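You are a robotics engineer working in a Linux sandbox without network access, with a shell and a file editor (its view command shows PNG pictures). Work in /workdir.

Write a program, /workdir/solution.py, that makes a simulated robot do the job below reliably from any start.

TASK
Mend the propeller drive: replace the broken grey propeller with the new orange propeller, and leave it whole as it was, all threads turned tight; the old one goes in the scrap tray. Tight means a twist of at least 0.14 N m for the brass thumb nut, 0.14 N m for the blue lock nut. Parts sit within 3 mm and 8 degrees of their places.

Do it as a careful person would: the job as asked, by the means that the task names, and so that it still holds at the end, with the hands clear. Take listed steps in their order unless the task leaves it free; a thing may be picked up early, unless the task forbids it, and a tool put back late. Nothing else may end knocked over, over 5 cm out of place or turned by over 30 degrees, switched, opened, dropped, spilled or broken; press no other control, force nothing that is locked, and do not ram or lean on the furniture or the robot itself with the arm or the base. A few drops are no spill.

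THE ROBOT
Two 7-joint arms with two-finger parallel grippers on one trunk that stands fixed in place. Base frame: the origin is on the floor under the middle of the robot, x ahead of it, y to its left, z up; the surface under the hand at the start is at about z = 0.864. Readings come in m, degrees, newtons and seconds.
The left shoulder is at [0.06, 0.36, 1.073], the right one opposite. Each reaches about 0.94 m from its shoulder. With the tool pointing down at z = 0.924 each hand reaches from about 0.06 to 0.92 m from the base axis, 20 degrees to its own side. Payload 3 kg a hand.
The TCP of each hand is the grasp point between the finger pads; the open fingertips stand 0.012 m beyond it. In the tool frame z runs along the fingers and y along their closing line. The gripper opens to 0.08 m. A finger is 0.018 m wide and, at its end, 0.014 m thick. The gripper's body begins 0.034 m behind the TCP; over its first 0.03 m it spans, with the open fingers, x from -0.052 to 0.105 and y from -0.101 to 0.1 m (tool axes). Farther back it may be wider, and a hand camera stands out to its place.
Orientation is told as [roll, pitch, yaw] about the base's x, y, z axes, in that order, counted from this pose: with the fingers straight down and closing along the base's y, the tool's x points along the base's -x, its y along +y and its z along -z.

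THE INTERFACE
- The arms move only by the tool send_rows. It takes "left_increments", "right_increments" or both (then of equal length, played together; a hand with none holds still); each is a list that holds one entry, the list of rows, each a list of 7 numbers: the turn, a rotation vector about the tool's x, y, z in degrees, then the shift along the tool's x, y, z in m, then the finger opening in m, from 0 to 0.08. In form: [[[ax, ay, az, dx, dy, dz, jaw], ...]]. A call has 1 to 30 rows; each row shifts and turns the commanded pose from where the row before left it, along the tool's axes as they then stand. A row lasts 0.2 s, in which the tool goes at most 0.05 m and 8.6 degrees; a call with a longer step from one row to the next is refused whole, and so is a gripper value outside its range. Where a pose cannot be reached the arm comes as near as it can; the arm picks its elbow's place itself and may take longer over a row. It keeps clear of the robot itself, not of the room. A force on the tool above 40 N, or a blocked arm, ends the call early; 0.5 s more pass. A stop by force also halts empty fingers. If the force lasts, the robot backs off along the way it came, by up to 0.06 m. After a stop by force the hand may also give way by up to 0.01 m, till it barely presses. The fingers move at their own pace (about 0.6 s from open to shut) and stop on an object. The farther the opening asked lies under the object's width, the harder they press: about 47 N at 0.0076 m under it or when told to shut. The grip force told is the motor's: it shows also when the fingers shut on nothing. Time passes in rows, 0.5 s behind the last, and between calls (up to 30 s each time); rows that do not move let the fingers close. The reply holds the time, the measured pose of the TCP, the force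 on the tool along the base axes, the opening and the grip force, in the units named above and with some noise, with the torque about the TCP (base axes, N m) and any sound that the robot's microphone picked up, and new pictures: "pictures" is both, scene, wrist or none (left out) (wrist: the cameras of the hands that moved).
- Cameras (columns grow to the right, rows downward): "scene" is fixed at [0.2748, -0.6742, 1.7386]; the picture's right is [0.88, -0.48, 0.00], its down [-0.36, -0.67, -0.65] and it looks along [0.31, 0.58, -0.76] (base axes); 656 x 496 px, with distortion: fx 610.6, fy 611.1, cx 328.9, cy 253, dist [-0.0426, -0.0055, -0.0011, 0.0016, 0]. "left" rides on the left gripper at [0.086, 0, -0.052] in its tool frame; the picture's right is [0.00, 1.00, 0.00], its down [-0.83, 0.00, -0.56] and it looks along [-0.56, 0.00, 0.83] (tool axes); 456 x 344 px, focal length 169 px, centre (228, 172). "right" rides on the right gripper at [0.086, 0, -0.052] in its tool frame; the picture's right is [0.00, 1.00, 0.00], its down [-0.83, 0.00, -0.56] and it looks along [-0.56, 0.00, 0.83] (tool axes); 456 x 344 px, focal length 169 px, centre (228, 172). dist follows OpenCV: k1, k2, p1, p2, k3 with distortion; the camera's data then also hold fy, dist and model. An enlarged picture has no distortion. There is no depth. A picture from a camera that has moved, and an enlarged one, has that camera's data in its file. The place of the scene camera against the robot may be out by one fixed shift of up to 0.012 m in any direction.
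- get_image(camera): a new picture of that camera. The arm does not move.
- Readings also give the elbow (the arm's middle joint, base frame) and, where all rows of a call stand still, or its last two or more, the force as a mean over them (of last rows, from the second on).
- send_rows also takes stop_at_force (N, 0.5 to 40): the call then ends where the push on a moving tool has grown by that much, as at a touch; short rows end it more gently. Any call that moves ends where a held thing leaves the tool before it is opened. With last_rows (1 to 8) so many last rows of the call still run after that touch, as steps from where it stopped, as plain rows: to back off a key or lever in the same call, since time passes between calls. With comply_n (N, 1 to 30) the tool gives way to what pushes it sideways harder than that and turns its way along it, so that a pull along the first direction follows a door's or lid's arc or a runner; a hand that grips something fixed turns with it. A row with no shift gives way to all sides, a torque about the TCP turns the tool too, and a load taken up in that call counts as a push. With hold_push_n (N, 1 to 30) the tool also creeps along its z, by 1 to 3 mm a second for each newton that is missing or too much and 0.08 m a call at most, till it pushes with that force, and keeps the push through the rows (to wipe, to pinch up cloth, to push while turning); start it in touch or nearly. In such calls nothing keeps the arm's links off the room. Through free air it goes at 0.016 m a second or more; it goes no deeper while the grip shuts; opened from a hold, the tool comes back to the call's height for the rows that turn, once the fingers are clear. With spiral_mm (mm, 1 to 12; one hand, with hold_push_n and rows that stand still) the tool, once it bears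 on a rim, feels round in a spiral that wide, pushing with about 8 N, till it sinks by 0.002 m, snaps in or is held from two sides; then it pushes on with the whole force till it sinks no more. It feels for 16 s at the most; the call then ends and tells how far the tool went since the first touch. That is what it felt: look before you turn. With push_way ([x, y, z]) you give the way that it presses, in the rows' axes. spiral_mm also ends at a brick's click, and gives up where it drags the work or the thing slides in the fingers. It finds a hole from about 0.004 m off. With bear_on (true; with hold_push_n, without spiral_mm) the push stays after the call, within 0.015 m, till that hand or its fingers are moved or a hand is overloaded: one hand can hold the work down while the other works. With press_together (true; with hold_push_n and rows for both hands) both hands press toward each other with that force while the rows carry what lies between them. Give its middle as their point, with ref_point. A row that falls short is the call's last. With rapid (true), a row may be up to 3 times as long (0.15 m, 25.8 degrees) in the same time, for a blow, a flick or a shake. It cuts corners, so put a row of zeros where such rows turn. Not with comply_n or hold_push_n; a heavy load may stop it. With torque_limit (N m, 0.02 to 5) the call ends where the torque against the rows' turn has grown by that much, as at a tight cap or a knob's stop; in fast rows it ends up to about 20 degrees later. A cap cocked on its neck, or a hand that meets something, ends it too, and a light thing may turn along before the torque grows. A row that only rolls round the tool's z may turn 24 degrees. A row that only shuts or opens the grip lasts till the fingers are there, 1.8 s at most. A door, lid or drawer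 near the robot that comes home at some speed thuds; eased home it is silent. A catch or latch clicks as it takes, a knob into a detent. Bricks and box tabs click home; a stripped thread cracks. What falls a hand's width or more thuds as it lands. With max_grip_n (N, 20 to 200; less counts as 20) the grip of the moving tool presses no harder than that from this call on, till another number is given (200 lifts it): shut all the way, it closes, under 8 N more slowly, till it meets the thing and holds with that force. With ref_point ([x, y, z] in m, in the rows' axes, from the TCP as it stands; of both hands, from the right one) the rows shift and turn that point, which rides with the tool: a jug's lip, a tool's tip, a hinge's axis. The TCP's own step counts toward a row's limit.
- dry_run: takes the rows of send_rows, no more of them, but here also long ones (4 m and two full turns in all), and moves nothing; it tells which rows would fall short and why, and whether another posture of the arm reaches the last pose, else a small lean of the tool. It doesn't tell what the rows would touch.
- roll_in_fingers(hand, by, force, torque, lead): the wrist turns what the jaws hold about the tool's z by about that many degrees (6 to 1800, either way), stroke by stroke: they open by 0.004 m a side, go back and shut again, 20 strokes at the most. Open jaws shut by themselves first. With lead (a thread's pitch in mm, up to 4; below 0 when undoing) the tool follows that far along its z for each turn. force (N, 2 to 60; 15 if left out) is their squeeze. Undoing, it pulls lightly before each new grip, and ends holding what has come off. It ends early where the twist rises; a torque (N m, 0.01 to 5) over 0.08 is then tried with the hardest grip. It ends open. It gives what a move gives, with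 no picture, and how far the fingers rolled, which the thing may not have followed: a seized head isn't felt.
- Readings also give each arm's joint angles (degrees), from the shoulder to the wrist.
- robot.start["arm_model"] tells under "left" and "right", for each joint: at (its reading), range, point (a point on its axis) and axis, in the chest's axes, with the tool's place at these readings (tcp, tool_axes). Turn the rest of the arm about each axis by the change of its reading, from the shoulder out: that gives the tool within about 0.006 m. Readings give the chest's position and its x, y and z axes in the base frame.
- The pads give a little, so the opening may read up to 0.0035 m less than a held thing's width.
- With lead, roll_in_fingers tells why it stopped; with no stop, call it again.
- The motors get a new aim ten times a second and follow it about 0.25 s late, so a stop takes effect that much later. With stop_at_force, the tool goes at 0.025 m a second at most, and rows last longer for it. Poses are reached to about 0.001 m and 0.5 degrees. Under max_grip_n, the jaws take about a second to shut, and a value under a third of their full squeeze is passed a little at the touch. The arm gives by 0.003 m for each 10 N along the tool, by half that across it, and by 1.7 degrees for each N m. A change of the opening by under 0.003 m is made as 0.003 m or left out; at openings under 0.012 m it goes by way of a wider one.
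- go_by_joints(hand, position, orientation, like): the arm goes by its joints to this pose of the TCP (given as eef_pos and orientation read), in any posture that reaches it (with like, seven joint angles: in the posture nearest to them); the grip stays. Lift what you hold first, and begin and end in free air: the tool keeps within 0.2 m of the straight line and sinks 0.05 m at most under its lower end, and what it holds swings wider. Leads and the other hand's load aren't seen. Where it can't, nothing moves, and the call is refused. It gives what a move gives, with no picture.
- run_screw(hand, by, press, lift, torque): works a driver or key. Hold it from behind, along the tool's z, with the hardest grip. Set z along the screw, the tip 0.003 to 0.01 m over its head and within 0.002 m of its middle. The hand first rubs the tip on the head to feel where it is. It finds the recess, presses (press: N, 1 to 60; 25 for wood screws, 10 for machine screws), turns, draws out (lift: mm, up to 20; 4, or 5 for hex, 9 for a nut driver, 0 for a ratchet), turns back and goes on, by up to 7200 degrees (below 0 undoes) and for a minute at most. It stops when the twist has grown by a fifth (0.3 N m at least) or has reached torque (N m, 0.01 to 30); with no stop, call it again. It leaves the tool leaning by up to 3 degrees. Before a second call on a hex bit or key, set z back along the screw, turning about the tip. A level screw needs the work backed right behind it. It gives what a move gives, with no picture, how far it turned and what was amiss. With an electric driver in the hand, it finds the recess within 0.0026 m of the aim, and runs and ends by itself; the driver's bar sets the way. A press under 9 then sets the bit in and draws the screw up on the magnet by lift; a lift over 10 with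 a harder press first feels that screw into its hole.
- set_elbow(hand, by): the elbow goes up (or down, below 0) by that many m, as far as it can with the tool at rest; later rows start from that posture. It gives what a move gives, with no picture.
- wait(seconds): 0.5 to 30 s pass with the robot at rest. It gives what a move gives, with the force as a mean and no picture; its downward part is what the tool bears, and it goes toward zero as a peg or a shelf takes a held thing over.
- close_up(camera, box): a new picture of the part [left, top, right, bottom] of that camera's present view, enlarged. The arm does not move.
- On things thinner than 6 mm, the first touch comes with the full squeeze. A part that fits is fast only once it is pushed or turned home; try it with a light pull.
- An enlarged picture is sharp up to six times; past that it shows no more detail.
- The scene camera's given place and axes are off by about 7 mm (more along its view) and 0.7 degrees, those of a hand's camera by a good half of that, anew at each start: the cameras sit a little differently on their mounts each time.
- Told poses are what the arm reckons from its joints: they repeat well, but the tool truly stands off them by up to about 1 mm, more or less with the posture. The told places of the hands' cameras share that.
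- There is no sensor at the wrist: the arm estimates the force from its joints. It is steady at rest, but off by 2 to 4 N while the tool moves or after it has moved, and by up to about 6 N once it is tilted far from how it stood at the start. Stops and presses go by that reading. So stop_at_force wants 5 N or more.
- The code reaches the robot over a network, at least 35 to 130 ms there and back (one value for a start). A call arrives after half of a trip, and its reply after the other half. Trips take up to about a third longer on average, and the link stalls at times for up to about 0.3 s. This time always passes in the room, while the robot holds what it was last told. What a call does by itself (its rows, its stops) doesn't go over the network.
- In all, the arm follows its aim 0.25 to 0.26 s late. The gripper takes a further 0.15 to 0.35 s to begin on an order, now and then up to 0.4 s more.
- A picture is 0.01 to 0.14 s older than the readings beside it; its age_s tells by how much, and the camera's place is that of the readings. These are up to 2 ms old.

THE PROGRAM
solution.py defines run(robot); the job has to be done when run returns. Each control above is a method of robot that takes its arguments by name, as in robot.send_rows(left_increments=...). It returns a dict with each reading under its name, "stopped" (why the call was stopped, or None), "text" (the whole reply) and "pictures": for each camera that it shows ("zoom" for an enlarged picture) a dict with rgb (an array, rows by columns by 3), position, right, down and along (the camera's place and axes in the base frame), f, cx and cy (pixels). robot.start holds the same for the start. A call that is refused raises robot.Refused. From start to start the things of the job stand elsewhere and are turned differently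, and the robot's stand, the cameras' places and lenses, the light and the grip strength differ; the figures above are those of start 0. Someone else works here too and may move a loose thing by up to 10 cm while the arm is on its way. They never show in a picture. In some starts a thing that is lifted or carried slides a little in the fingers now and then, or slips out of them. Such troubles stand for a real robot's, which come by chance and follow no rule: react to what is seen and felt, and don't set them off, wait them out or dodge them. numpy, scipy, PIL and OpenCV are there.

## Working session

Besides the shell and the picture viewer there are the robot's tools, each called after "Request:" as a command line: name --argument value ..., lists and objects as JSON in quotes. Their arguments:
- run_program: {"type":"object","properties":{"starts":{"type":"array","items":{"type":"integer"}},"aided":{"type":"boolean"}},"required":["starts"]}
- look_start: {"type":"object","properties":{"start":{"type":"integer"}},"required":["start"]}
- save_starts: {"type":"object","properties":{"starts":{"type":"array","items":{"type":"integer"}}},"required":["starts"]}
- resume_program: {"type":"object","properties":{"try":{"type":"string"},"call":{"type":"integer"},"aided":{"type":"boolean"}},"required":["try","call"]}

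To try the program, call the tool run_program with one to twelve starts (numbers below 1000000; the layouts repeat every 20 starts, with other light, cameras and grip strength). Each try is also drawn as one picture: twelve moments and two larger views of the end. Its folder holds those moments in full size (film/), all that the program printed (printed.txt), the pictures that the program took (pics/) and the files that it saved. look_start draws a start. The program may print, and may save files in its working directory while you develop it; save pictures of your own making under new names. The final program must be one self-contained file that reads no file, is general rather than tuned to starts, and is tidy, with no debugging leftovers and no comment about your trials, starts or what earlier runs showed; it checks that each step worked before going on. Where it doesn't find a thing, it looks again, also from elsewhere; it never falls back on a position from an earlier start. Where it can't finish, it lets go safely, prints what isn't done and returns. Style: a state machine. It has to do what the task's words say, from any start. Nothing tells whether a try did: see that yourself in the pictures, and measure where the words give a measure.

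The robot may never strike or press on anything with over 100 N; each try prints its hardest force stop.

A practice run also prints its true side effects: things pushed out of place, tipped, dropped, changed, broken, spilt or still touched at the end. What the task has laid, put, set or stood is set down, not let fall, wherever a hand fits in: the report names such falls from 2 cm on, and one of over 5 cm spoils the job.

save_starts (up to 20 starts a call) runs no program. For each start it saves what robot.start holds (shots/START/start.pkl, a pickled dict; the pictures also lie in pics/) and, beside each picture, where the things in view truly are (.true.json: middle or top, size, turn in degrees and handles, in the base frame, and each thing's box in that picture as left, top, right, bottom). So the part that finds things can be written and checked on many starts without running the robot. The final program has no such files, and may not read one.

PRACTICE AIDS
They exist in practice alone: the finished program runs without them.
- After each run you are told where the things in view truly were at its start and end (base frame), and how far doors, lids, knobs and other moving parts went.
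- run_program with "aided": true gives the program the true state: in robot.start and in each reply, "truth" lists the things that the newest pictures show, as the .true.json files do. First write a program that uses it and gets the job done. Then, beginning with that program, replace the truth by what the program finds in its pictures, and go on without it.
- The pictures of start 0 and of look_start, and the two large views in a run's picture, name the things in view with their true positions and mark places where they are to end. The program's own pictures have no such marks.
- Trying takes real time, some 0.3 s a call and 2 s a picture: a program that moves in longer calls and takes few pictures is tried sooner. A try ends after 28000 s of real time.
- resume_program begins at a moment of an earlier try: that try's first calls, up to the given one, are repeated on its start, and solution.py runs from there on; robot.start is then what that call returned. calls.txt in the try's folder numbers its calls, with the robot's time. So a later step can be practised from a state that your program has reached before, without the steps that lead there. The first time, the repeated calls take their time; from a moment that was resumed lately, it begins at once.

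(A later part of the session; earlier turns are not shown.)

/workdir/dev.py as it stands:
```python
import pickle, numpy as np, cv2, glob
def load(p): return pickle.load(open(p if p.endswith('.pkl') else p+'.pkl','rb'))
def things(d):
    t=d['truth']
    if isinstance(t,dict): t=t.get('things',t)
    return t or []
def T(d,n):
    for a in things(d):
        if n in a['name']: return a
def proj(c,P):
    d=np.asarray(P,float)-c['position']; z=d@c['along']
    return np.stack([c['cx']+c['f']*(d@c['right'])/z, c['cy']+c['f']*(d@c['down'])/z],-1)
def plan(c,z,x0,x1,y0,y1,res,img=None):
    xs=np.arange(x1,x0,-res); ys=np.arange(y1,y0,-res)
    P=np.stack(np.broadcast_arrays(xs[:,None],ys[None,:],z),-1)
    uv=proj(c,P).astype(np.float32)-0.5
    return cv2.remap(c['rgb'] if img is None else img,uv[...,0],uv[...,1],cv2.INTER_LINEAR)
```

```bash
cd /workdir && mkdir -p src && cat > src/a_vision.py <<'E'
"""Replace the broken propeller of the propeller drive.

The hand on the tray's side takes off the spinner cone, the blue lock nut, the brass thumb nut and
the washer, stands them on the bench and lays the old propeller in the tray. The hand nearer to the
new propeller sets that on the shaft. Then the parts go back on in the reverse order.

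Things are found by matching their shapes in the pictures of the hand cameras. Heights and the
exact line of the shaft are felt with the fingers. Lengths are in metres, angles in degrees.
"""
from collections import namedtuple

import cv2
import numpy as np
from scipy.spatial.transform import Rotation

BENCH = 0.864           # height of the bench top
PLATE = BENCH + 0.112   # height of the drive's backplate, until it has been felt
STAND = BENCH + 0.020   # height at which the new propeller rests on its stand
UP = np.array([0.0, 0.0, 1.0])


# ---------------------------------------------------------------------------------------- seeing

def heading(angle):
    """Horizontal unit vector(s) at this angle from the base's x axis."""
    a = np.radians(angle)
    return np.stack([np.cos(a), np.sin(a), np.zeros_like(a)], -1)


def at(place, height):
    return np.array([place[0], place[1], height], float)


def wrap(angle, period=360):
    return (angle + period / 2) % period - period / 2


def circle(radius, height, count, x=0.0):
    return radius * heading(np.linspace(0, 360, count + 1)) + [x, 0, height]


def segments(*lines):
    return np.concatenate([np.stack([line[:-1], line[1:]], 1) for line in lines])


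def polyline(corners, pieces):
    corners = np.array(corners, float)
    steps = np.linspace(0, len(corners) - 1, pieces + 1)
    return np.stack([np.interp(steps, np.arange(len(corners)), c) for c in corners.T], -1)


class View:
    """One picture, held as colour ratios (which ignore shadows) and as thin directed edges."""

    def __init__(self, picture, shift=0.0):
        self.origin = np.array(picture['position']) + shift
        self.axes = np.array([picture['right'], picture['down'], picture['along']])
        self.focal = picture['f']
        self.middle = np.array([picture['cx'], picture['cy']]) - 0.5
        smooth = cv2.GaussianBlur(picture['rgb'].astype(np.float32), (0, 0), 1.0)
        red, green, blue = cv2.split(np.log(smooth + 3))
        self.tint = np.dstack([green - red, blue - red])
        self.edges = self.thin_edges(np.log(smooth + 8))
        self.blurred = {}

    @staticmethod
    def thin_edges(image):
        """Edge pixels as vectors of twice the gradient's angle, so that polarity drops out."""
        dx, dy = (cv2.Sobel(image, cv2.CV_32F, *order, ksize=5) for order in ((1, 0), (0, 1)))
        double = np.dstack([(dx * dx - dy * dy).sum(2), 2 * (dx * dy).sum(2)])
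        power = np.linalg.norm(double, axis=2)
        angle = 0.5 * np.arctan2(double[..., 1], double[..., 0])
        v, u = np.indices(power.shape, dtype=np.float32)
        ridge = np.ones(power.shape, bool)
        for side in (-1, 1):
            ridge &= power >= cv2.remap(power, u + side * np.cos(angle), v + side * np.sin(angle),
                                        cv2.INTER_LINEAR)
        return double * (ridge / (power + 8 * np.median(power) + 2))[..., None]

    def pixels(self, points):
        local = (points - self.origin) @ self.axes.T
        return self.middle + self.focal * local[..., :2] / np.maximum(local[..., 2:], 0.01)

    def sample(self, layer, pixels, blur):
        """Values of a layer at pixels (rows x columns x 2); not a number outside the picture."""
        blur = round(float(np.clip(blur, 1, 12)) * 2) / 2
        if (layer, blur) not in self.blurred:
            gain = blur * np.sqrt(2 * np.pi) if layer == 'edges' else 1
            self.blurred[layer, blur] = cv2.GaussianBlur(getattr(self, layer), (0, 0), blur) * float(gain)
        return cv2.remap(self.blurred[layer, blur], pixels.astype(np.float32), None,
                         cv2.INTER_LINEAR, borderValue=(np.nan, np.nan))

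    def scale(self, point):
        """Pixels per metre at this point."""
        return self.focal / max((point - self.origin) @ self.axes[2], 0.05)


class Shape:
    """A thing's look in its own frame: points on it and around it, their colour contrast, its edges.

    `outline` gives the edges for a camera at a given place in that frame.
    """

    def __init__(self, face, around, contrast, outline, step, turn_step=0):
        self.face, self.around = np.array(face, float), np.array(around, float)
        self.contrast = np.array(contrast)
        self.outline, self.step, self.turn_step = outline, step, turn_step

    @staticmethod
    def place(points, poses):
        """Own points in the base frame, for each pose (x, y, z, angle)."""
        along, across = heading(poses[:, 3])[:, None], heading(poses[:, 3] + 90)[:, None]
        return (poses[:, None, :3] + points[:, :1] * along + points[:, 1:2] * across
                + points[:, 2:] * UP)

    def colour_match(self, view, poses, blur):
        def mean_tint(points):
            tints = view.sample('tint', view.pixels(self.place(points, poses)), blur)
            seen = np.isfinite(tints[..., 0]).sum(1, keepdims=True)
            return np.where(seen > 0.4 * len(points), np.nansum(tints, 1) / np.maximum(seen, 1), np.nan)

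        size = np.linalg.norm(self.contrast)
        found = (mean_tint(self.face) - mean_tint(self.around)) / size
        along = found @ self.contrast / size
        aside = np.linalg.norm(found - along[:, None] * self.contrast / size, axis=1)
        return np.nan_to_num(np.minimum(along, 0.9 + 0.1 * along) - aside - np.maximum(along - 1.7, 0))

    def edge_match(self, view, poses, blur):
        middle = poses.mean(0)
        camera = Rotation.from_euler('z', -middle[3], degrees=True).apply(view.origin - middle[:3])
        edges = self.outline(camera)
        start, end = (view.pixels(self.place(edges[:, i], poses)) for i in (0, 1))
        angle = 2 * np.arctan2(end[..., 1] - start[..., 1], end[..., 0] - start[..., 0])
        found = np.nan_to_num(view.sample('edges', (start + end) / 2, blur))
        return -(found[..., 0] * np.cos(angle) + found[..., 1] * np.sin(angle)).mean(1)


GREY, ORANGE, BRASS, BLUE = (0.25, 0.7), (-0.38, -0.7), (-0.05, -0.8), (0.8, 1.9)   # against wood
BORE = 0.0043
CONE_HEIGHTS = np.array([0, 0.016, 0.032, 0.044, 0.054, 0.064, 0.071, 0.074])
CONE_RADII = np.array([0.029, 0.029, 0.0275, 0.024, 0.020, 0.014, 0.007, 0.0])
BLADE = np.array([(0.016, 0.0062, 0.004), (0.035, 0.0088, 0.0045), (0.057, 0.0122, 0.004),
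                  (0.076, 0.012, 0.0032), (0.095, 0.0105, 0.0022), (0.115, 0.007, 0.001)])


def ring_shape(radius, height, contrast):
    edges = segments(circle(radius, height, 36), circle(BORE, height, 16))
    return Shape(circle(0.68 * radius, height, 10)[1:], circle(radius + 0.012, height / 2, 14)[1:],
                 contrast, lambda camera: edges, step=0.003)


def cone_outline(camera):
    """The cone's silhouette: the hull of its surface as the camera sees it."""
    heights = np.linspace(0, CONE_HEIGHTS[-1], 26)
    surface = np.concatenate([circle(r, h, 72)[1:] for r, h in
                              zip(np.interp(heights, CONE_HEIGHTS, CONE_RADII), heights)])
    shadow = (surface[:, :2] - camera[:2]) * camera[2] / (camera[2] - surface[:, 2:])
    hull = cv2.convexHull((1000 * shadow).astype(np.float32), returnPoints=False)[:, 0]
    return segments(surface[np.append(hull, hull[0])])


def slot_outline(camera):
    """The rim of that slot in the cone's skirt which faces the camera."""
    side = 0 if camera[0] > 0 else 180
    rim = polyline([(-31, 0), (-31, 0.016), (0, 0.016), (31, 0.016), (31, 0)], 32)
    return segments(CONE_RADII[0] * heading(side + rim[:, 0]) + rim[:, 1:] * UP)


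def blade_edges(first, last):
    edge = polyline(BLADE[first:last + 1], 4 * (last - first))
    return [edge * [end, end * side, side] + 0.006 * UP for end in (-1, 1) for side in (-1, 1)]


def propeller_shape(contrast, reach, edges, step):
    spots = [end * r for end in (-1, 1) for r in np.linspace(0.04, reach, 5)]
    return Shape([(x, 0, 0.006) for x in spots], [(x, y, 0.006) for x in spots for y in (-0.026, 0.026)],
                 contrast, lambda camera: edges, step, turn_step=np.degrees(step / reach))


def rectangle(x, y, height, pieces):
    corners = [(x, y, height), (-x, y, height), (-x, -y, height), (x, -y, height), (x, y, height)]
    return polyline(corners, pieces)


HUB_EDGES = [circle(0.0147, 0.012, 32), circle(BORE, 0.012, 16),
             circle(0.0022, 0.012, 8, -0.0095), circle(0.0022, 0.012, 8, 0.0095)]
CONE_SHAPE = Shape(np.concatenate([circle(0.016, h, 6)[1:] for h in (0.02, 0.04)]),
                   circle(0.052, 0.03, 16)[1:], GREY, cone_outline, step=0.006)
SLOT_SHAPE = Shape([], [], GREY, slot_outline, step=0)
OLD_SHAPE = propeller_shape(GREY, 0.075, segments(*blade_edges(1, 3)), step=0.006)
NEW_SHAPE = propeller_shape(ORANGE, 0.11, segments(*blade_edges(0, 5), *HUB_EDGES), step=0.008)
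TRAY_SHAPE = Shape(rectangle(0.13, 0.036, 0.012, 16)[1:], rectangle(0.18, 0.08, 0.012, 24)[1:], GREY,
                   lambda camera: segments(rectangle(0.149, 0.054, 0.02, 64)), step=0.012, turn_step=6)

Found = namedtuple('Found', 'place angle colour edges')


def grid(*axes):
    return np.stack(np.meshgrid(*axes, indexing='ij'), -1).reshape(-1, len(axes))


def locate(views, shape, centre, reach, angles=None):
    """Best match of a shape whose foot is within reach (x, y) of centre: by colour, then by edges."""
    def rate(poses, step, colour_only=False):
        colour, edges = 0, 0
        for view in views:
            blur = step * view.scale(poses[:, :3].mean(0))
            colour += shape.colour_match(view, poses, min(0.4 * blur, 3)) / len(views)
            if not colour_only:
                edges += shape.edge_match(view, poses, 0.8 * blur) / len(views)
        return colour, edges

    if angles is None:
        angles = np.arange(0, 180, shape.turn_step) if shape.turn_step else [0]
    spans = [c + np.arange(-r, r + 1e-6, shape.step) for c, r in zip(centre, reach)]
    poses = grid(*spans, [centre[2]], angles)
    scores = np.concatenate([rate(chunk, shape.step, True)[0]
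                             for chunk in np.array_split(poses, len(poses) // 20000 + 1)])
    near = np.arange(-3, 4.0)
    moves = grid(near * shape.step, near * shape.step, [0],
                 near * shape.turn_step if shape.turn_step else [0])
    matches = []
    for _ in range(4):
        pose = poses[np.argmax(scores)]
        scores[np.linalg.norm(poses[:, :2] - pose[:2], axis=1) < 4 * shape.step] = -9
        for share in (0.6, 0.25, 0.1, 0.04):
            colour, edges = rate(pose + share * moves, share * shape.step)
            best = np.argmax(edges + 0.3 * colour)
            pose = pose + share * moves[best]
        colour, edges = rate(pose[None], 0.2 * shape.step)
        matches.append(Found(pose[:3], pose[3], colour[0], edges[0]))
    return max(matches, key=lambda match: match.colour + 2 * match.edges)
E
cat > t_vis.py <<'E'
from dev import *
import time
exec(open('src/a_vision.py').read())
W=ring_shape(0.0135,0.005,GREY); BR=ring_shape(0.0133,0.011,BRASS); BL=ring_shape(0.0118,0.011,BLUE)
def test(f,shape,name,z,reach=(0.1,0.1),off=(0,0),P=None):
    d=load('runs/'+f); a=T(d,name)
    if P is None:
        if a is None: print(f,name,'no truth'); return
        P=np.array(a.get('centre',a.get('top')))[:2]+off
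    t=time.time(); v=View(d['pic']); m=locate([v],shape,at(P,z),reach)
    print('%-28s %-8s err %s ang %.1f col %.2f edge %.2f  %.1fs'%(f,name,np.round((m.place[:2]-P)*1000,1),m.angle,m.colour,m.edges,time.time()-t))
    im=d['pic']['rgb'].copy(); im=(255*(im/255.)**0.6).astype(np.uint8); im=cv2.resize(im,None,fx=2,fy=2)
    pose=np.array([[*m.place,m.angle]]); cam=Rotation.from_euler('z',-m.angle,degrees=True).apply(v.origin-m.place)
    e=shape.outline(cam); uv=(v.pixels(shape.place(e.mean(1),pose))[0]+0.5)*2
    for u in uv: cv2.circle(im,(int(u[0]),int(u[1])),1,(0,255,0),-1)
    return im
if __name__=='__main__':
    ims=[]
    for f in ('012_start0/partsz','012_start0/parts','012_start0/washer_parked'):
        for sh,n in ((W,'washer'),(BR,'brass'),(BL,'blue')): ims.append(test(f,sh,n,BENCH))
    test('011_start0/brass_parkedz',BR,'brass',BENCH); test('011_start0/blue_parkedz',BL,'blue',BENCH); test('012_start0/washer_parkedz',W,'washer',BENCH)
    print('negatives')
    test('011_start0/brass_parkedz',W,'brass',BENCH); test('011_start0/blue_parkedz',W,'blue',BENCH); test('012_start0/washer_parkedz',BL,'washer',BENCH);test('012_start0/washer_parkedz',BR,'washer',BENCH)
    for sh in (W,BR,BL): test('014_start1/survey1',sh,'tray',BENCH,(0.2,0.4)); test('014_start5/cone_far',sh,'cone',BENCH)
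    ims=[]
    for s in (1,2,5,19):
        r='014_start%d/'%s
        ims.append(test(r+'cone_y0',CONE_SHAPE,'cone',PLATE,(0.03,0.03))); ims.append(test(r+'cone_y180',CONE_SHAPE,'cone',PLATE,(0.03,0.03)))
        ims.append(test(r+'cone_parkedz',CONE_SHAPE,'cone',BENCH)); test(r+'cone_far',CONE_SHAPE,'cone',BENCH)
        test(r+'survey0',CONE_SHAPE,'cone',PLATE,(0.25,0.6)); test(r+'r_survey',CONE_SHAPE,'cone',PLATE,(0.25,0.6))
        test(r+'cone_y0',OLD_SHAPE,'cone',PLATE,(0,0)); test(r+'cone_y180',OLD_SHAPE,'cone',PLATE,(0,0))
        ims.append(test(r+'survey1',TRAY_SHAPE,'tray',BENCH,(0.25,0.6)))
        test(r+'r_survey',NEW_SHAPE,'orange',STAND,(0.25,0.6))
        test(r+'new_p90',NEW_SHAPE,'orange',STAND,(0.03,0.03)); test(r+'new_m90',NEW_SHAPE,'orange',STAND,(0.03,0.03))
    cv2.imwrite('tmp/m1.png',np.vstack([np.hstack(ims[i:i+2]) for i in (0,2)])[:,:,::-1])
E
python3 t_vis.py
```

```text
012_start0/partsz            washer   err [-1.3 -1.1] ang 0.0 col 1.00 edge 0.73  0.0s
012_start0/partsz            brass    err [-1.6  0.6] ang 0.0 col 0.88 edge 0.60  0.0s
012_start0/partsz            blue     err [-0.4  3.4] ang 0.0 col 1.02 edge 0.67  0.0s
012_start0/parts             washer   err [-1.  -1.1] ang 0.0 col 0.99 edge 0.63  0.0s
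012_start0/parts             brass    err [-1.9  1.1] ang 0.0 col 0.60 edge 0.60  0.0s
012_start0/parts             blue     err [-2.   3.3] ang 0.0 col 0.85 edge 0.59  0.0s
012_start0/washer_parked     washer   err [-0.5  1.9] ang 0.0 col 0.94 edge 0.68  0.0s
012_start0/washer_parked     brass    err [-0.4  7.4] ang 0.0 col 0.90 edge 0.47  0.0s
012_start0/washer_parked     blue     err [ 0.6 13.4] ang 0.0 col 1.01 edge 0.71  0.0s
011_start0/brass_parkedz     brass    err [-0.2  1.4] ang 0.0 col 0.92 edge 0.39  0.0s
011_start0/blue_parkedz      blue     err [0.8 2. ] ang 0.0 col 1.01 edge 0.45  0.0s
012_start0/washer_parkedz    washer   err [-1.   2.9] ang 0.0 col 0.89 edge 0.47  0.1s
negatives
011_start0/brass_parkedz     brass    err [ 17.6 -21.7] ang 0.0 col 0.35 edge 0.10  0.1s
011_start0/blue_parkedz      blue     err [-4.6  6.1] ang 0.0 col 1.03 edge 0.22  0.1s
012_start0/washer_parkedz    washer   err [-4.  2.] ang 0.0 col 0.30 edge 0.38  0.1s
012_start0/washer_parkedz    washer   err [-27.   15.8] ang 0.0 col 0.37 edge 0.10  0.1s
014_start1/survey1           tray     err [-120.6  349.4] ang 0.0 col 0.90 edge 0.14  0.1s
014_start5/cone_far          cone     err [48.7 -7.5] ang 0.0 col 0.69 edge 0.20  0.0s
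014_start1/survey1           tray     err [-100.  363.] ang 0.0 col 0.47 edge 0.08  0.1s
014_start5/cone_far          cone     err [-2.9 36.7] ang 0.0 col 0.36 edge 0.06  0.0s
014_start1/survey1           tray     err [  63.7 -317. ] ang 0.0 col 0.35 edge 0.35  0.1s
014_start5/cone_far          cone     err [44.8 -8. ] ang 0.0 col 0.22 edge 0.19  0.0s
014_start1/cone_y0           cone     err [-2.   2.8] ang 0.0 col 0.86 edge 0.81  0.1s
014_start1/cone_y180         cone     err [ 3.  -5.6] ang 0.0 col 0.50 edge 0.71  0.1s
014_start1/cone_parkedz      cone     err [3.5 0.8] ang 0.0 col 0.82 edge 0.85  0.1s
014_start1/cone_far          cone     err [-0.7  4.3] ang 0.0 col 1.00 edge 0.86  0.1s
014_start1/survey0           cone     err [-1.9  1.9] ang 0.0 col 0.85 edge 0.52  0.1s
014_start1/r_survey          cone     err [ 8.3 16.7] ang 0.0 col 0.78 edge 0.27  0.1s
014_start1/cone_y0           cone     err [-1.7  3.4] ang 90.5 col 1.02 edge 0.90  0.1s
014_start1/cone_y180         cone     err [ 0.9 -5.1] ang 90.5 col 0.99 edge 0.91  0.1s
014_start1/survey1           tray     err [-1.   2.4] ang 90.6 col 1.00 edge 0.58  0.5s
014_start1/r_survey          orange   err [-130.2  413. ] ang 90.5 col 0.87 edge 0.06  1.2s
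014_start1/new_p90           orange   err [  5.7 -30.6] ang 2.2 col 0.00 edge 0.06  0.2s
014_start1/new_m90           orange   err [-18.1  21.6] ang -9.7 col 0.00 edge 0.08  0.2s
014_start2/cone_y0           cone     err [ 0.  -0.5] ang 0.0 col 0.90 edge 0.72  0.1s
014_start2/cone_y180         cone     err [-0.5  1. ] ang 0.0 col 0.50 edge 0.77  0.1s
014_start2/cone_parkedz      cone     err [-1.2  1.7] ang 0.0 col 0.73 edge 0.65  0.1s
014_start2/cone_far          cone     err [ 0.7 -1.9] ang 0.0 col 1.00 edge 0.69  0.1s
014_start2/survey0           cone     err [ 3.3 -1.5] ang 0.0 col 0.87 edge 0.70  0.1s
014_start2/r_survey          cone     err [-91.2  66.6] ang 0.0 col 1.00 edge 0.07  0.1s
014_start2/cone_y0           cone     err [ 3.8 -0.5] ang 89.0 col 1.02 edge 0.78  0.1s
014_start2/cone_y180         cone     err [-4.   1.8] ang 89.5 col 0.99 edge 0.82  0.1s
014_start2/survey1           tray     err [9.7 8.4] ang 89.6 col 1.02 edge 0.39  0.5s
014_start2/r_survey          orange   err [-130.8  411.5] ang 91.5 col 0.88 edge 0.07  1.3s
014_start2/new_p90           orange   err [-17.6 -30.8] ang 6.1 col 0.00 edge 0.05  0.2s
014_start2/new_m90           orange   err [-22.6  24.9] ang -9.9 col 0.00 edge 0.07  0.2s
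014_start5/cone_y0           cone     err [-3.9 -3.9] ang 0.0 col 0.91 edge 0.82  0.1s
014_start5/cone_y180         cone     err [2.7 3.5] ang 0.0 col 0.59 edge 0.94  0.1s
014_start5/cone_parkedz      cone     err [-3.6  3.8] ang 0.0 col 0.73 edge 0.83  0.1s
014_start5/cone_far          cone     err [-2.8 -3.3] ang 0.0 col 1.00 edge 0.76  0.1s
014_start5/survey0           cone     err [-1.2 -4. ] ang 0.0 col 0.88 edge 0.64  0.1s
014_start5/r_survey          cone     err [-93.2  54.9] ang 0.0 col 0.98 edge 0.06  0.1s
014_start5/cone_y0           cone     err [-0.9 -2.5] ang 89.7 col 1.02 edge 0.83  0.1s
014_start5/cone_y180         cone     err [0.6 3.3] ang 89.8 col 0.98 edge 0.87  0.1s
014_start5/survey1           tray     err [4.4 4.8] ang 89.7 col 1.02 edge 0.40  0.5s
014_start5/r_survey          orange   err [ 54.  446.9] ang 84.4 col 0.83 edge 0.12  1.2s
014_start5/new_p90           orange   err [ 1.5 -6.9] ang -11.7 col 0.00 edge 0.31  0.2s
014_start5/new_m90           orange   err [-3.6  5.6] ang -1.1 col 0.00 edge 0.31  0.2s
014_start19/cone_y0          cone     err [ 0.7 -1.5] ang 0.0 col 0.85 edge 0.65  0.1s
014_start19/cone_y180        cone     err [2.1 0.8] ang 0.0 col 0.48 edge 0.54  0.1s
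014_start19/cone_parkedz     cone     err [-1.6 -1.5] ang 0.0 col 0.76 edge 0.78  0.1s
014_start19/cone_far         cone     err [-0.  -0.3] ang 0.0 col 1.00 edge 0.88  0.1s
014_start19/survey0          cone     err [-0. -2.] ang 0.0 col 0.84 edge 0.52  0.1s
014_start19/r_survey         cone     err [ 7.6 21.4] ang 0.0 col 0.77 edge 0.29  0.1s
014_start19/cone_y0          cone     err [ 0.2 -1.1] ang 90.0 col 1.03 edge 0.92  0.1s
014_start19/cone_y180        cone     err [-0.6  1.1] ang 90.1 col 0.99 edge 0.94  0.1s
014_start19/survey1          tray     err [ 0.7 -1.2] ang 90.0 col 1.01 edge 0.60  0.5s
014_start19/r_survey         orange   err [ 58.  419.6] ang 71.9 col 0.79 edge 0.12  1.2s
014_start19/new_p90          orange   err [-16.8 -30.1] ang 7.8 col 0.00 edge 0.06  0.2s
014_start19/new_m90          orange   err [-17.4  26.6] ang -1.7 col 0.00 edge 0.06  0.2s
```

View /workdir/tmp/m1.png

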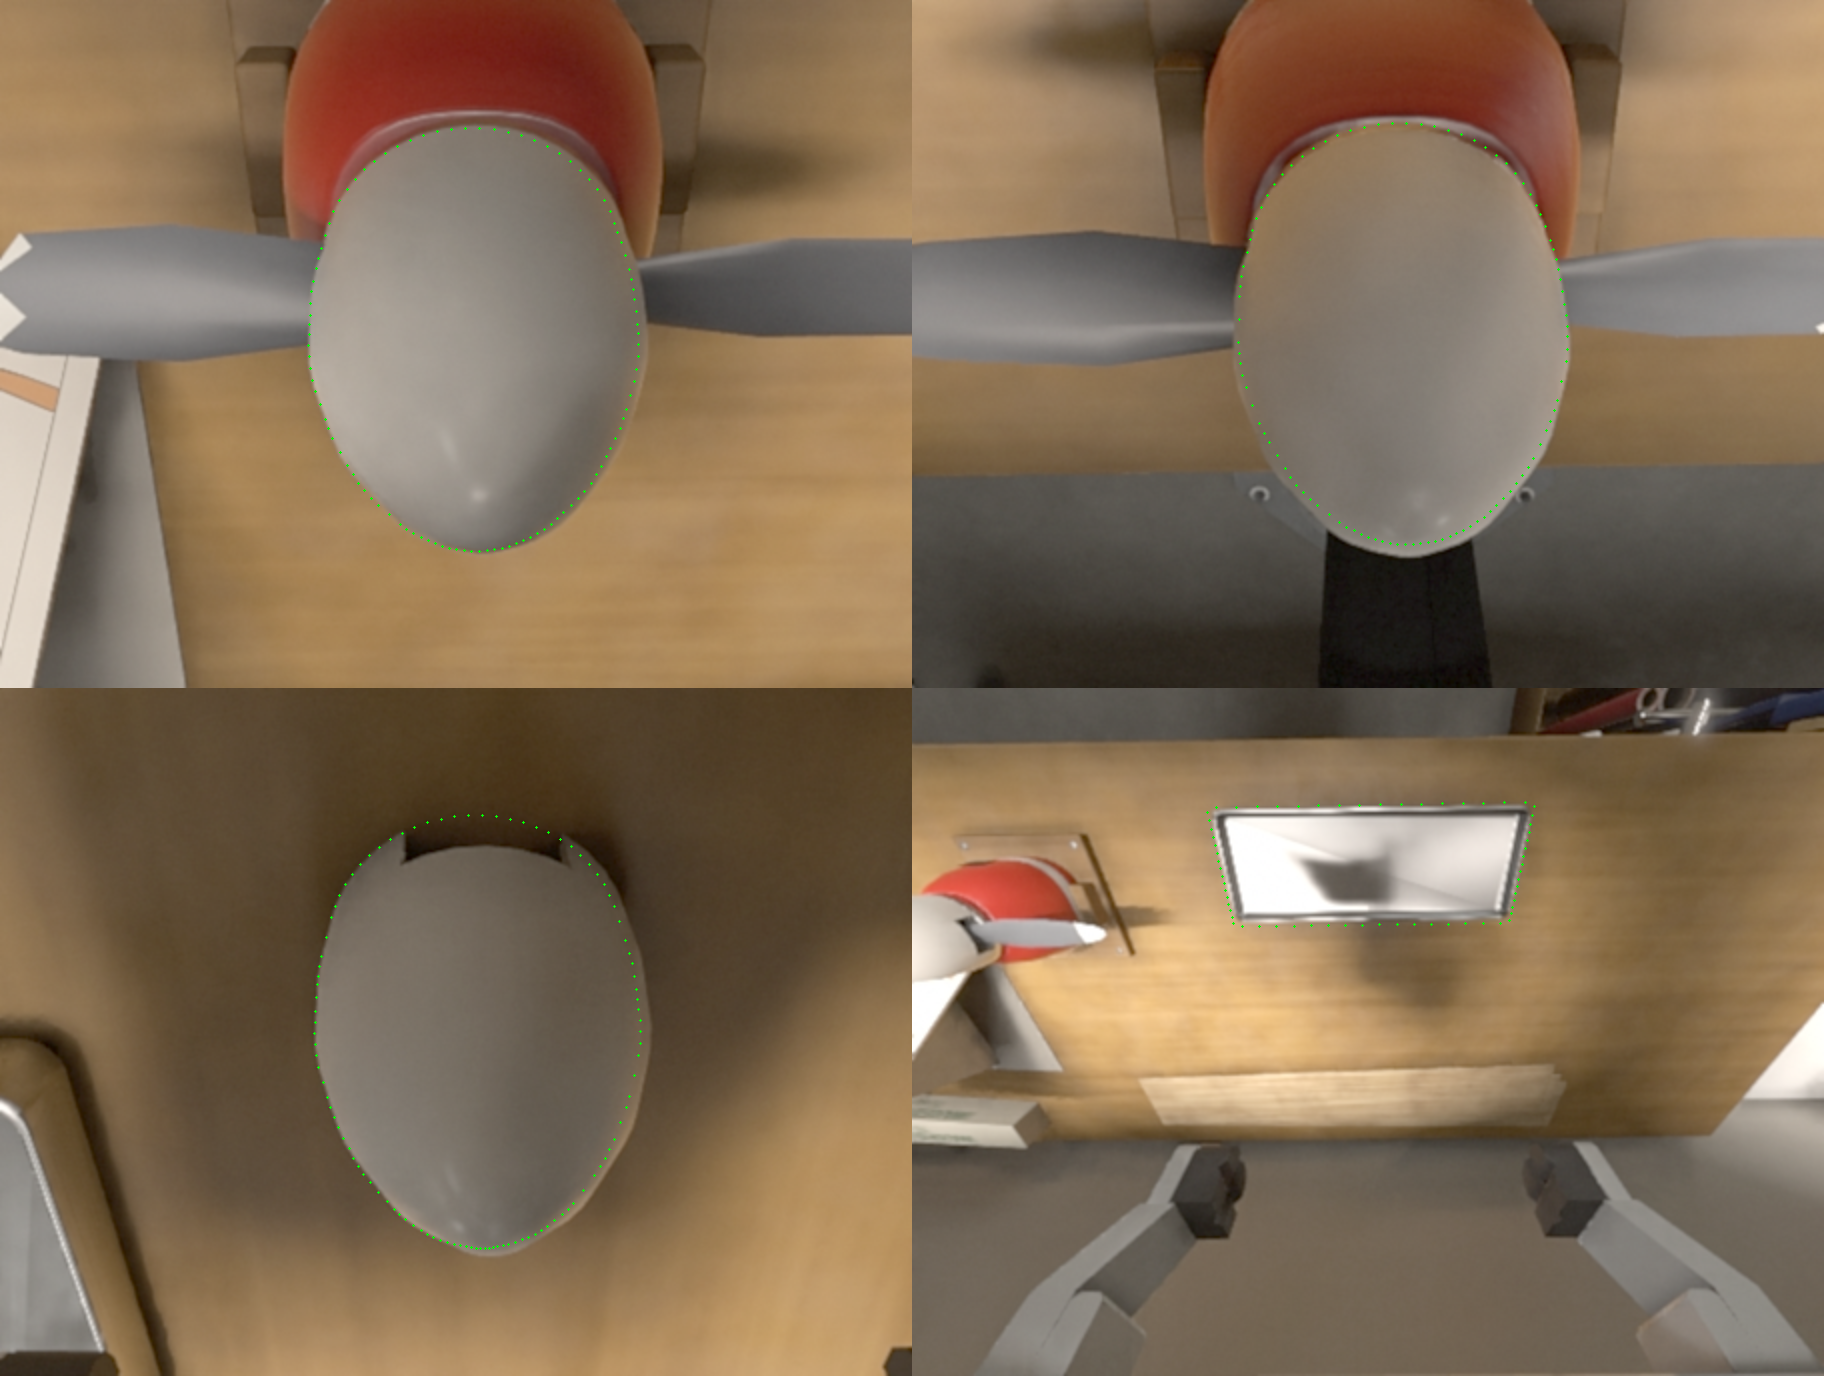

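```bash
cd /workdir && python3 - <<'E'
s=open('src/a_vision.py').read()
a=s.index("    def colour_match"); b=s.index("    def edge_match")
s=s[:a]+'''    def colour_match(self, view, poses, blur):
        """About 1 where every point on the thing stands out from its surroundings as it should."""
        face, around = (view.sample('tint', view.pixels(self.place(points, poses)), blur)
                        for points in (self.face, self.around))
        size = np.linalg.norm(self.contrast)
        found = (face - mean_of_seen(around)[:, None]) / size
        along = found @ self.contrast / size
        aside = np.linalg.norm(found - along[..., None] * self.contrast / size, axis=2)
        match = np.minimum(along, 0.9 + 0.1 * along) - aside - np.maximum(along - 1.8, 0)
        return np.nan_to_num(mean_of_seen(np.maximum(match, -0.3)))

'''+s[b:]
s=s.replace('''class View:''','''def mean_of_seen(samples):
    """Mean of each row, without the samples outside the picture; not a number if most are."""
    seen = np.isfinite(samples).sum(1)
    return np.where(seen > 0.35 * samples.shape[1], np.nansum(samples, 1) / np.maximum(seen, 1), np.nan)


class View:''')
a=s.index("def locate")
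s=s[:a]+'''def locate(views, shape, centre, reach, free_depth=False):
    """Best match of a shape whose foot is within reach (x, y) of centre: by colour, then by edges.

    With free_depth its size in the first view tells how far away it is, rather than its height.
    """
    def colour_match(poses, step):
        return np.mean([shape.colour_match(view, poses, min(0.4 * step * view.scale(centre), 3))
                        for view in views], 0)

    def edge_match(poses, step):
        return np.mean([shape.edge_match(view, poses, 0.8 * step * view.scale(poses[0, :3]))
                        for view in views], 0)

    spans = [c + np.arange(-r, r + 1e-6, shape.step) for c, r in zip(centre, reach)]
    poses = grid(*spans, [centre[2]], np.arange(0, 180, shape.turn_step or 180))
    scores = np.concatenate([colour_match(chunk, shape.step)
                             for chunk in np.array_split(poses, len(poses) // 20000 + 1)])
    near = np.arange(-3, 4.0)
    matches = []
    for _ in range(4):
        pose = poses[np.argmax(scores)]
        scores[np.linalg.norm(poses[:, :2] - pose[:2], axis=1) < 4 * shape.step] = -9
        moves = grid(near * shape.step, near * shape.step, [0], np.unique(near * shape.turn_step))
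        if free_depth:
            ray = np.append(pose[:3] + shape.face.mean(0) - views[0].origin, 0)
            moves = np.concatenate([moves + 0.08 * k * ray for k in near])
        for share in (0.5, 0.25, 0.12, 0.06, 0.03):
            trials, step = pose + share * moves, share * shape.step
            pose = trials[np.argmax(edge_match(trials, step) + 0.3 * colour_match(trials, step))]
        step = 0.2 * shape.step
        matches.append(Found(pose[:3], pose[3], colour_match(pose[None], step)[0],
                             edge_match(pose[None], step)[0]))
    return max(matches, key=lambda match: match.colour + 2 * match.edges)
'''
s=s.replace("spots = [end * r for end in (-1, 1) for r in np.linspace(0.04, reach, 5)]","spots = [end * r for end in (-1, 1) for r in np.linspace(*span, 5)]")
s=s.replace("def propeller_shape(contrast, reach, edges, step):","def propeller_shape(contrast, span, edges, step):").replace("np.degrees(step / reach)","np.degrees(step / span[1])")
s=s.replace("propeller_shape(GREY, 0.075,","propeller_shape(GREY, (0.04, 0.075),").replace("propeller_shape(ORANGE, 0.11, segments(*blade_edges(0, 5), *HUB_EDGES), step=0.008)","propeller_shape(ORANGE, (0.02, 0.105), segments(*blade_edges(0, 5), *HUB_EDGES), step=0.007)")
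s=s.replace("rectangle(0.149, 0.054, 0.02, 64)","rectangle(0.145, 0.05, 0.02, 64)")
s=s.replace("GREY, ORANGE, BRASS, BLUE = (0.25, 0.7), (-0.38, -0.7), (-0.05, -0.8), (0.8, 1.9)   # against wood","GREY, RED, ORANGE = (0.25, 0.7), (-1.1, -0.8), (-0.38, -0.7)   # colours as against the bench\nBRASS, BLUE = (-0.05, -0.75), (0.8, 1.9)")
s=s.replace("SLOT_SHAPE =","""DRIVE_SHAPE = Shape(np.concatenate([circle(0.018, h, 6)[1:] for h in (-0.045, -0.03)]),
                    circle(0.085, -0.04, 16)[1:], RED, cone_outline, step=0.008)
SLOT_SHAPE =""")
open('src/a_vision.py','w').write(s)
E
cat > t_cone.py <<'E'
from dev import *
exec(open('src/a_vision.py').read())
from scipy.optimize import minimize
# fit the cone profile: all pictures, per start a 3D camera shift in the tool frame
data=[]
for s,run in ((1,'014'),(2,'014'),(5,'014'),(19,'014'),(0,'011')):
    for n in ('cone_y0','cone_y180','cone_parkedz','cone_far'):
        try: d=load(f'runs/{run}_start{s}/{n}')
        except Exception: continue
        a=T(d,'cone'); data.append((s,n,View(d['pic']),at(a['centre'],a['foot_top_z'][0])))
def fit(v,P):
    m=locate([v],CONE_SHAPE,P,(0.006,0.006),True); return m
for s,n,v,P in data:
    m=fit(v,P); print(s,n,np.round(v.axes@(m.place-P)*1000,1),round(m.colour,2),round(m.edges,2))
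# residual across the outline by height
res={}
for s,n,v,P in data:
    m=fit(v,P); e=cone_outline(v.origin-m.place); mid=e.mean(1); pa,pb=v.pixels(e[:,0]+m.place),v.pixels(e[:,1]+m.place)
    c=(pa+pb)/2; t=pb-pa; t/=np.linalg.norm(t,axis=1)[:,None]; nrm=np.stack([t[:,1],-t[:,0]],1); nrm*=np.sign(((c-c.mean(0))*nrm).sum(1))[:,None]
    ks=np.arange(-5,5.01,0.25); ang=2*np.arctan2(t[:,1],t[:,0])
    f=np.nan_to_num(v.sample('edges',c[:,None]+ks[None,:,None]*nrm[:,None],1)); sc=-(f[...,0]*np.cos(ang)[:,None]+f[...,1]*np.sin(ang)[:,None])
    for h,k,q in zip(mid[:,2],ks[sc.argmax(1)],sc.max(1)):
        if q>0.5: res.setdefault(int(h/0.006),[]).append(k/v.scale(m.place+[0,0,h])*1000)
for k in sorted(res): print(k*6+3,len(res[k]),np.round(np.median(res[k]),2))
E
python3 t_cone.py
```

```text
1 cone_y0 [ 3.3 -1.8 -3.5] 0.87 1.01
1 cone_y180 [ 5.2 -1.2 -5.7] 0.47 0.99
1 cone_parkedz [ 4.3 -0.6 -4.2] 0.83 0.99
1 cone_far [ 3.9 -0.5 -3.4] 1.0 0.93
2 cone_y0 [-0.6  1.7  9.9] 0.84 0.99
2 cone_y180 [-1.1  1.5  7.2] 0.54 0.95
2 cone_parkedz [-1.4  1.5  8.8] 0.78 0.96
2 cone_far [-2.   2.3 10.7] 1.0 0.95
5 cone_y0 [-4.4 -2.2  5.4] 0.85 0.98
5 cone_y180 [-3.6 -1.8  1.8] 0.59 0.96
5 cone_parkedz [-3.9 -1.7  2.8] 0.74 1.04
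5 cone_far [-3.5 -1.2  6.1] 1.0 0.93
19 cone_y0 [-1.5 -0.  -3.7] 0.87 0.96
19 cone_y180 [-0.6  0.4 -6.8] 0.49 0.96
19 cone_parkedz [-0.5  0.8 -5.1] 0.78 0.96
19 cone_far [-0.3 -0.2 -3.1] 1.0 0.92
0 cone_y0 [ 1.5 -0.8 -7.7] 0.87 0.99
0 cone_y180 [  2.2  -1.  -10. ] 0.55 1.01
0 cone_parkedz [ 2.  -1.2 -8.9] 0.76 1.03
3 535 0.0
9 34 -0.09
15 113 0.19
21 46 0.18
27 47 0.26
33 172 0.2
39 49 0.17
45 135 0.23
51 135 -0.08
57 110 -0.15
63 419 -0.07
69 67 0.19
```

```bash
cd /workdir && cat >> src/a_vision.py <<'E'


def slot_angle(view, place):
    """Direction of the cone's slots, and how clearly one was seen."""
    toward = np.degrees(np.arctan2(*(view.origin - place)[1::-1]))
    poses = grid(*place[:, None], toward + np.arange(-50, 50.1, 0.5))
    scores = SLOT_SHAPE.edge_match(view, poses, 0.0006 * view.scale(place))
    return poses[np.argmax(scores), 3], scores.max()
E
cat > t_vis.py <<'E'
from dev import *
import time
exec(open('src/a_vision.py').read())
W=ring_shape(0.0135,0.005,GREY); BR=ring_shape(0.0133,0.011,BRASS); BL=ring_shape(0.0118,0.011,BLUE)
CAL={0:(1.9,-1,-8.8),1:(4.2,-1.5,-4.6),2:(-0.9,1.6,8.5),5:(-4,-2,3.6),19:(-1,0.2,-5.2)}
def view(f,cal=True):
    d=load('runs/'+f); s=int(f.split('/')[0].split('start')[1]); v=View(d['pic'])
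    if cal: v=View(d['pic'],-v.axes.T@np.array(CAL[s])/1000)
    return d,v
def test(f,shape,name,z,reach=(0.1,0.1),cal=True,free=False):
    d,v=view(f,cal); a=T(d,name)
    if a is None: print(f,name,'no truth'); return
    P=at(a.get('centre',a.get('top')),z)
    t=time.time(); m=locate([v],shape,P+[0.0011,0.0023,0],reach,free)
    print('%-28s %-8s err %s ang %.1f col %.2f edge %.2f  %.1fs'%(f,name,np.round((m.place-P)*1000,1),m.angle,m.colour,m.edges,time.time()-t))
    return v,m
if __name__=='__main__':
    for f in ('012_start0/partsz','012_start0/parts','012_start0/washer_parked'):
        for sh,n in ((W,'washer'),(BR,'brass'),(BL,'blue')): test(f,sh,n,BENCH)
    test('011_start0/brass_parkedz',BR,'brass',BENCH); test('011_start0/blue_parkedz',BL,'blue',BENCH); test('012_start0/washer_parkedz',W,'washer',BENCH)
    test('012_start0/over_tray',TRAY_SHAPE,'tray',BENCH);test('012_start0/in_tray',TRAY_SHAPE,'tray',BENCH); test('012_start0/in_tray',OLD_SHAPE,'tray',0.868)
    print('negatives')
    test('011_start0/brass_parkedz',W,'brass',BENCH); test('011_start0/blue_parkedz',W,'blue',BENCH); test('012_start0/washer_parkedz',BL,'washer',BENCH);test('012_start0/washer_parkedz',BR,'washer',BENCH)
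    for sh in (W,BR,BL): test('014_start1/survey1',sh,'tray',BENCH,(0.2,0.4)); test('014_start5/cone_far',sh,'cone',BENCH)
    test('014_start1/survey1',CONE_SHAPE,'tray',BENCH,(0.2,0.4));test('012_start0/partsz',CONE_SHAPE,'brass',BENCH,(0.2,0.4))
    for s in (1,2,5,19):
        r='014_start%d/'%s
        v,m=test(r+'cone_parkedz',CONE_SHAPE,'cone',BENCH,free=True); print('   slot',slot_angle(v,m.place),T(load('runs/'+r+'cone_parkedz'),'cone')['yaw'])
        v,m=test(r+'cone_far',CONE_SHAPE,'cone',BENCH,free=True); print('   slot (not facing)',slot_angle(v,m.place))
        test(r+'survey0',DRIVE_SHAPE,'cone',PLATE,(0.25,0.6),False); test(r+'r_survey',DRIVE_SHAPE,'cone',PLATE,(0.25,0.6),False)
        test(r+'survey1',TRAY_SHAPE,'tray',BENCH,(0.25,0.6))
        test(r+'r_survey',NEW_SHAPE,'orange',STAND,(0.25,0.6),False)
        test(r+'new_p90',NEW_SHAPE,'orange',STAND,(0.03,0.03),False,True); test(r+'new_m90',NEW_SHAPE,'orange',STAND,(0.03,0.03),False,True)
E
python3 t_vis.py
```

```text
012_start0/partsz            washer   err [ 0.9 -0.5  0. ] ang 0.0 col 1.00 edge 0.88  0.0s
012_start0/partsz            brass    err [ 0.4 -0.6  0. ] ang 0.0 col 0.90 edge 0.73  0.0s
012_start0/partsz            blue     err [1.4 0.4 0. ] ang 0.0 col 1.02 edge 0.79  0.0s
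012_start0/parts             washer   err [ 1.1 -0.2  0. ] ang 0.0 col 0.97 edge 0.62  0.0s
012_start0/parts             brass    err [ 0.  -0.1  0. ] ang 0.0 col 0.64 edge 0.59  0.0s
012_start0/parts             blue     err [-0.2  0.5  0. ] ang 0.0 col 0.84 edge 0.60  0.0s
012_start0/washer_parked     washer   err [ 1.3 -0.   0. ] ang 0.0 col 0.92 edge 0.76  0.0s
012_start0/washer_parked     brass    err [1.  0.9 0. ] ang 0.0 col 0.91 edge 0.55  0.0s
012_start0/washer_parked     blue     err [2.1 2.9 0. ] ang 0.0 col 1.00 edge 0.75  0.0s
011_start0/brass_parkedz     brass    err [ 0.2 -0.4  0. ] ang 0.0 col 0.91 edge 0.67  0.0s
011_start0/blue_parkedz      blue     err [ 1.4 -0.   0. ] ang 0.0 col 1.00 edge 0.79  0.0s
012_start0/washer_parkedz    washer   err [1.4 0.2 0. ] ang 0.0 col 0.87 edge 0.82  0.0s
012_start0/over_tray         tray     err [-0.3 19.3  0. ] ang 89.0 col 0.97 edge 0.46  0.1s
012_start0/in_tray           tray     err [-1.   0.8  0. ] ang 89.3 col 1.01 edge 0.67  0.1s
012_start0/in_tray           tray     err [-47.5  67.1   0. ] ang 95.1 col 0.62 edge 0.33  0.2s
negatives
011_start0/brass_parkedz     brass    err [ 19.2 -22.9   0. ] ang 0.0 col 0.36 edge 0.10  0.0s
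011_start0/blue_parkedz      blue     err [-3.6  1.5  0. ] ang 0.0 col 0.43 edge 0.24  0.0s
012_start0/washer_parkedz    washer   err [-3.  -1.4  0. ] ang 0.0 col 0.30 edge 0.36  0.0s
012_start0/washer_parkedz    washer   err [-24.5  10.6   0. ] ang 0.0 col 0.35 edge 0.11  0.0s
014_start1/survey1           tray     err [  67.5 -322.     0. ] ang 0.0 col 0.86 edge 0.33  0.1s
014_start5/cone_far          cone     err [51.9 -3.7  0. ] ang 0.0 col 0.69 edge 0.21  0.0s
014_start1/survey1           tray     err [-95.8 355.8   0. ] ang 0.0 col 0.50 edge 0.08  0.1s
014_start5/cone_far          cone     err [-7.3 41.9  0. ] ang 0.0 col 0.29 edge 0.10  0.0s
014_start1/survey1           tray     err [-115.3  336.1    0. ] ang 0.0 col 0.38 edge 0.13  0.1s
014_start5/cone_far          cone     err [48.9 -3.4  0. ] ang 0.0 col 0.23 edge 0.19  0.0s
014_start1/survey1           tray     err [-118.5  260.     0. ] ang 0.0 col 0.96 edge 0.05  0.1s
012_start0/partsz            brass    err [-21.9 -87.5   0. ] ang 0.0 col 0.41 edge 0.07  0.1s
014_start1/cone_parkedz      cone     err [ 0.1 -0.9  0.3] ang 0.0 col 0.83 edge 0.99  0.1s
   slot (np.float64(85.6067112619009), np.float64(0.5306279337724968)) -91.0
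014_start1/cone_far          cone     err [ 1.5 -0.2 -0.6] ang 0.0 col 1.00 edge 0.94  0.1s
   slot (not facing) (np.float64(-228.62472538985912), np.float64(0.32322980836487647))
014_start1/survey0           cone     err [ 270.1 -267.3    0. ] ang 0.0 col 0.82 edge 0.10  0.1s
014_start1/r_survey          cone     err [-1.9  0.1  0. ] ang 0.0 col 0.49 edge 0.67  0.1s
014_start1/survey1           tray     err [1.2 1.  0. ] ang 89.5 col 1.00 edge 0.73  0.5s
014_start1/r_survey          orange   err [-2.1 -0.9  0. ] ang 90.5 col 0.65 edge 0.45  1.8s
014_start1/new_p90           orange   err [ 27.6  -3.8 -14. ] ang 182.3 col 0.45 edge 0.05  1.0s
014_start1/new_m90           orange   err [ 21.4  16.5 -33.6] ang 67.5 col 0.92 edge 0.10  1.0s
014_start2/cone_parkedz      cone     err [-0.6 -0.  -0.2] ang 0.0 col 0.78 edge 0.96  0.1s
   slot (np.float64(86.62233786351669), np.float64(0.5401663387079454)) -90.0
014_start2/cone_far          cone     err [ 1.6 -1.2 -1.3] ang 0.0 col 1.00 edge 0.95  0.1s
   slot (not facing) (np.float64(129.8362323444486), np.float64(0.36978697103103086))
014_start2/survey0           cone     err [ 242.9 -309.5    0. ] ang 0.0 col 0.77 edge 0.07  0.1s
014_start2/r_survey          cone     err [-2.6  1.9  0. ] ang 0.0 col 0.45 edge 0.62  0.1s
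014_start2/survey1           tray     err [0.1 2.3 0. ] ang 89.2 col 1.01 edge 0.72  0.6s
014_start2/r_survey          orange   err [-3.5 -1.2  0. ] ang 90.3 col 0.66 edge 0.45  1.7s
014_start2/new_p90           orange   err [-17.7 -18.7 -35.9] ang 71.8 col 0.86 edge 0.07  1.0s
014_start2/new_m90           orange   err [-24.8  16.2 -32.2] ang 115.8 col 0.74 edge 0.09  1.1s
014_start5/cone_parkedz      cone     err [0.1 0.3 0.8] ang 0.0 col 0.74 edge 1.05  0.1s
   slot (np.float64(86.98182240453367), np.float64(0.5190981838808588)) -90.0
014_start5/cone_far          cone     err [ 1.9  0.6 -1.5] ang 0.0 col 1.00 edge 0.93  0.1s
   slot (not facing) (np.float64(129.4141931346214), np.float64(0.33609665213229933))
014_start5/survey0           cone     err [ 226.9 -336.3    0. ] ang 0.0 col 0.70 edge 0.08  0.1s
014_start5/r_survey          cone     err [-9.9 -7.   0. ] ang 0.0 col 0.50 edge 0.59  0.1s
014_start5/survey1           tray     err [0.8 2.7 0. ] ang 89.3 col 1.01 edge 0.75  0.6s
014_start5/r_survey          orange   err [-8.7 -2.7  0. ] ang 90.6 col 0.69 edge 0.38  1.7s
014_start5/new_p90           orange   err [ 21.8 -20.8 -24.3] ang 116.1 col 0.63 edge 0.07  1.0s
014_start5/new_m90           orange   err [-26.7  19.3 -29.6] ang 114.3 col 0.83 edge 0.07  1.0s
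014_start19/cone_parkedz     cone     err [ 0.5 -0.4  0.3] ang 0.0 col 0.77 edge 0.96  0.1s
   slot (np.float64(86.76993556596037), np.float64(0.5118452536176357)) -90.0
014_start19/cone_far         cone     err [ 0.9  0.8 -2. ] ang 0.0 col 1.00 edge 0.93  0.1s
   slot (not facing) (np.float64(-229.3275493675416), np.float64(0.38260605148970406))
014_start19/survey0          cone     err [ 231.9 -323.5    0. ] ang 0.0 col 0.71 edge 0.06  0.1s
014_start19/r_survey         cone     err [-4.   4.2  0. ] ang 0.0 col 0.43 edge 0.61  0.1s
014_start19/survey1          tray     err [4.2 3.  0. ] ang 90.1 col 1.01 edge 0.70  0.5s
014_start19/r_survey         orange   err [-5.4 -1.4  0. ] ang 90.4 col 0.66 edge 0.47  1.7s
014_start19/new_p90          orange   err [ 21.1 -20.  -24.5] ang 115.0 col 0.77 edge 0.10  1.0s
014_start19/new_m90          orange   err [-17.8  16.2 -26.5] ang 113.2 col 0.88 edge 0.10  1.1s
```

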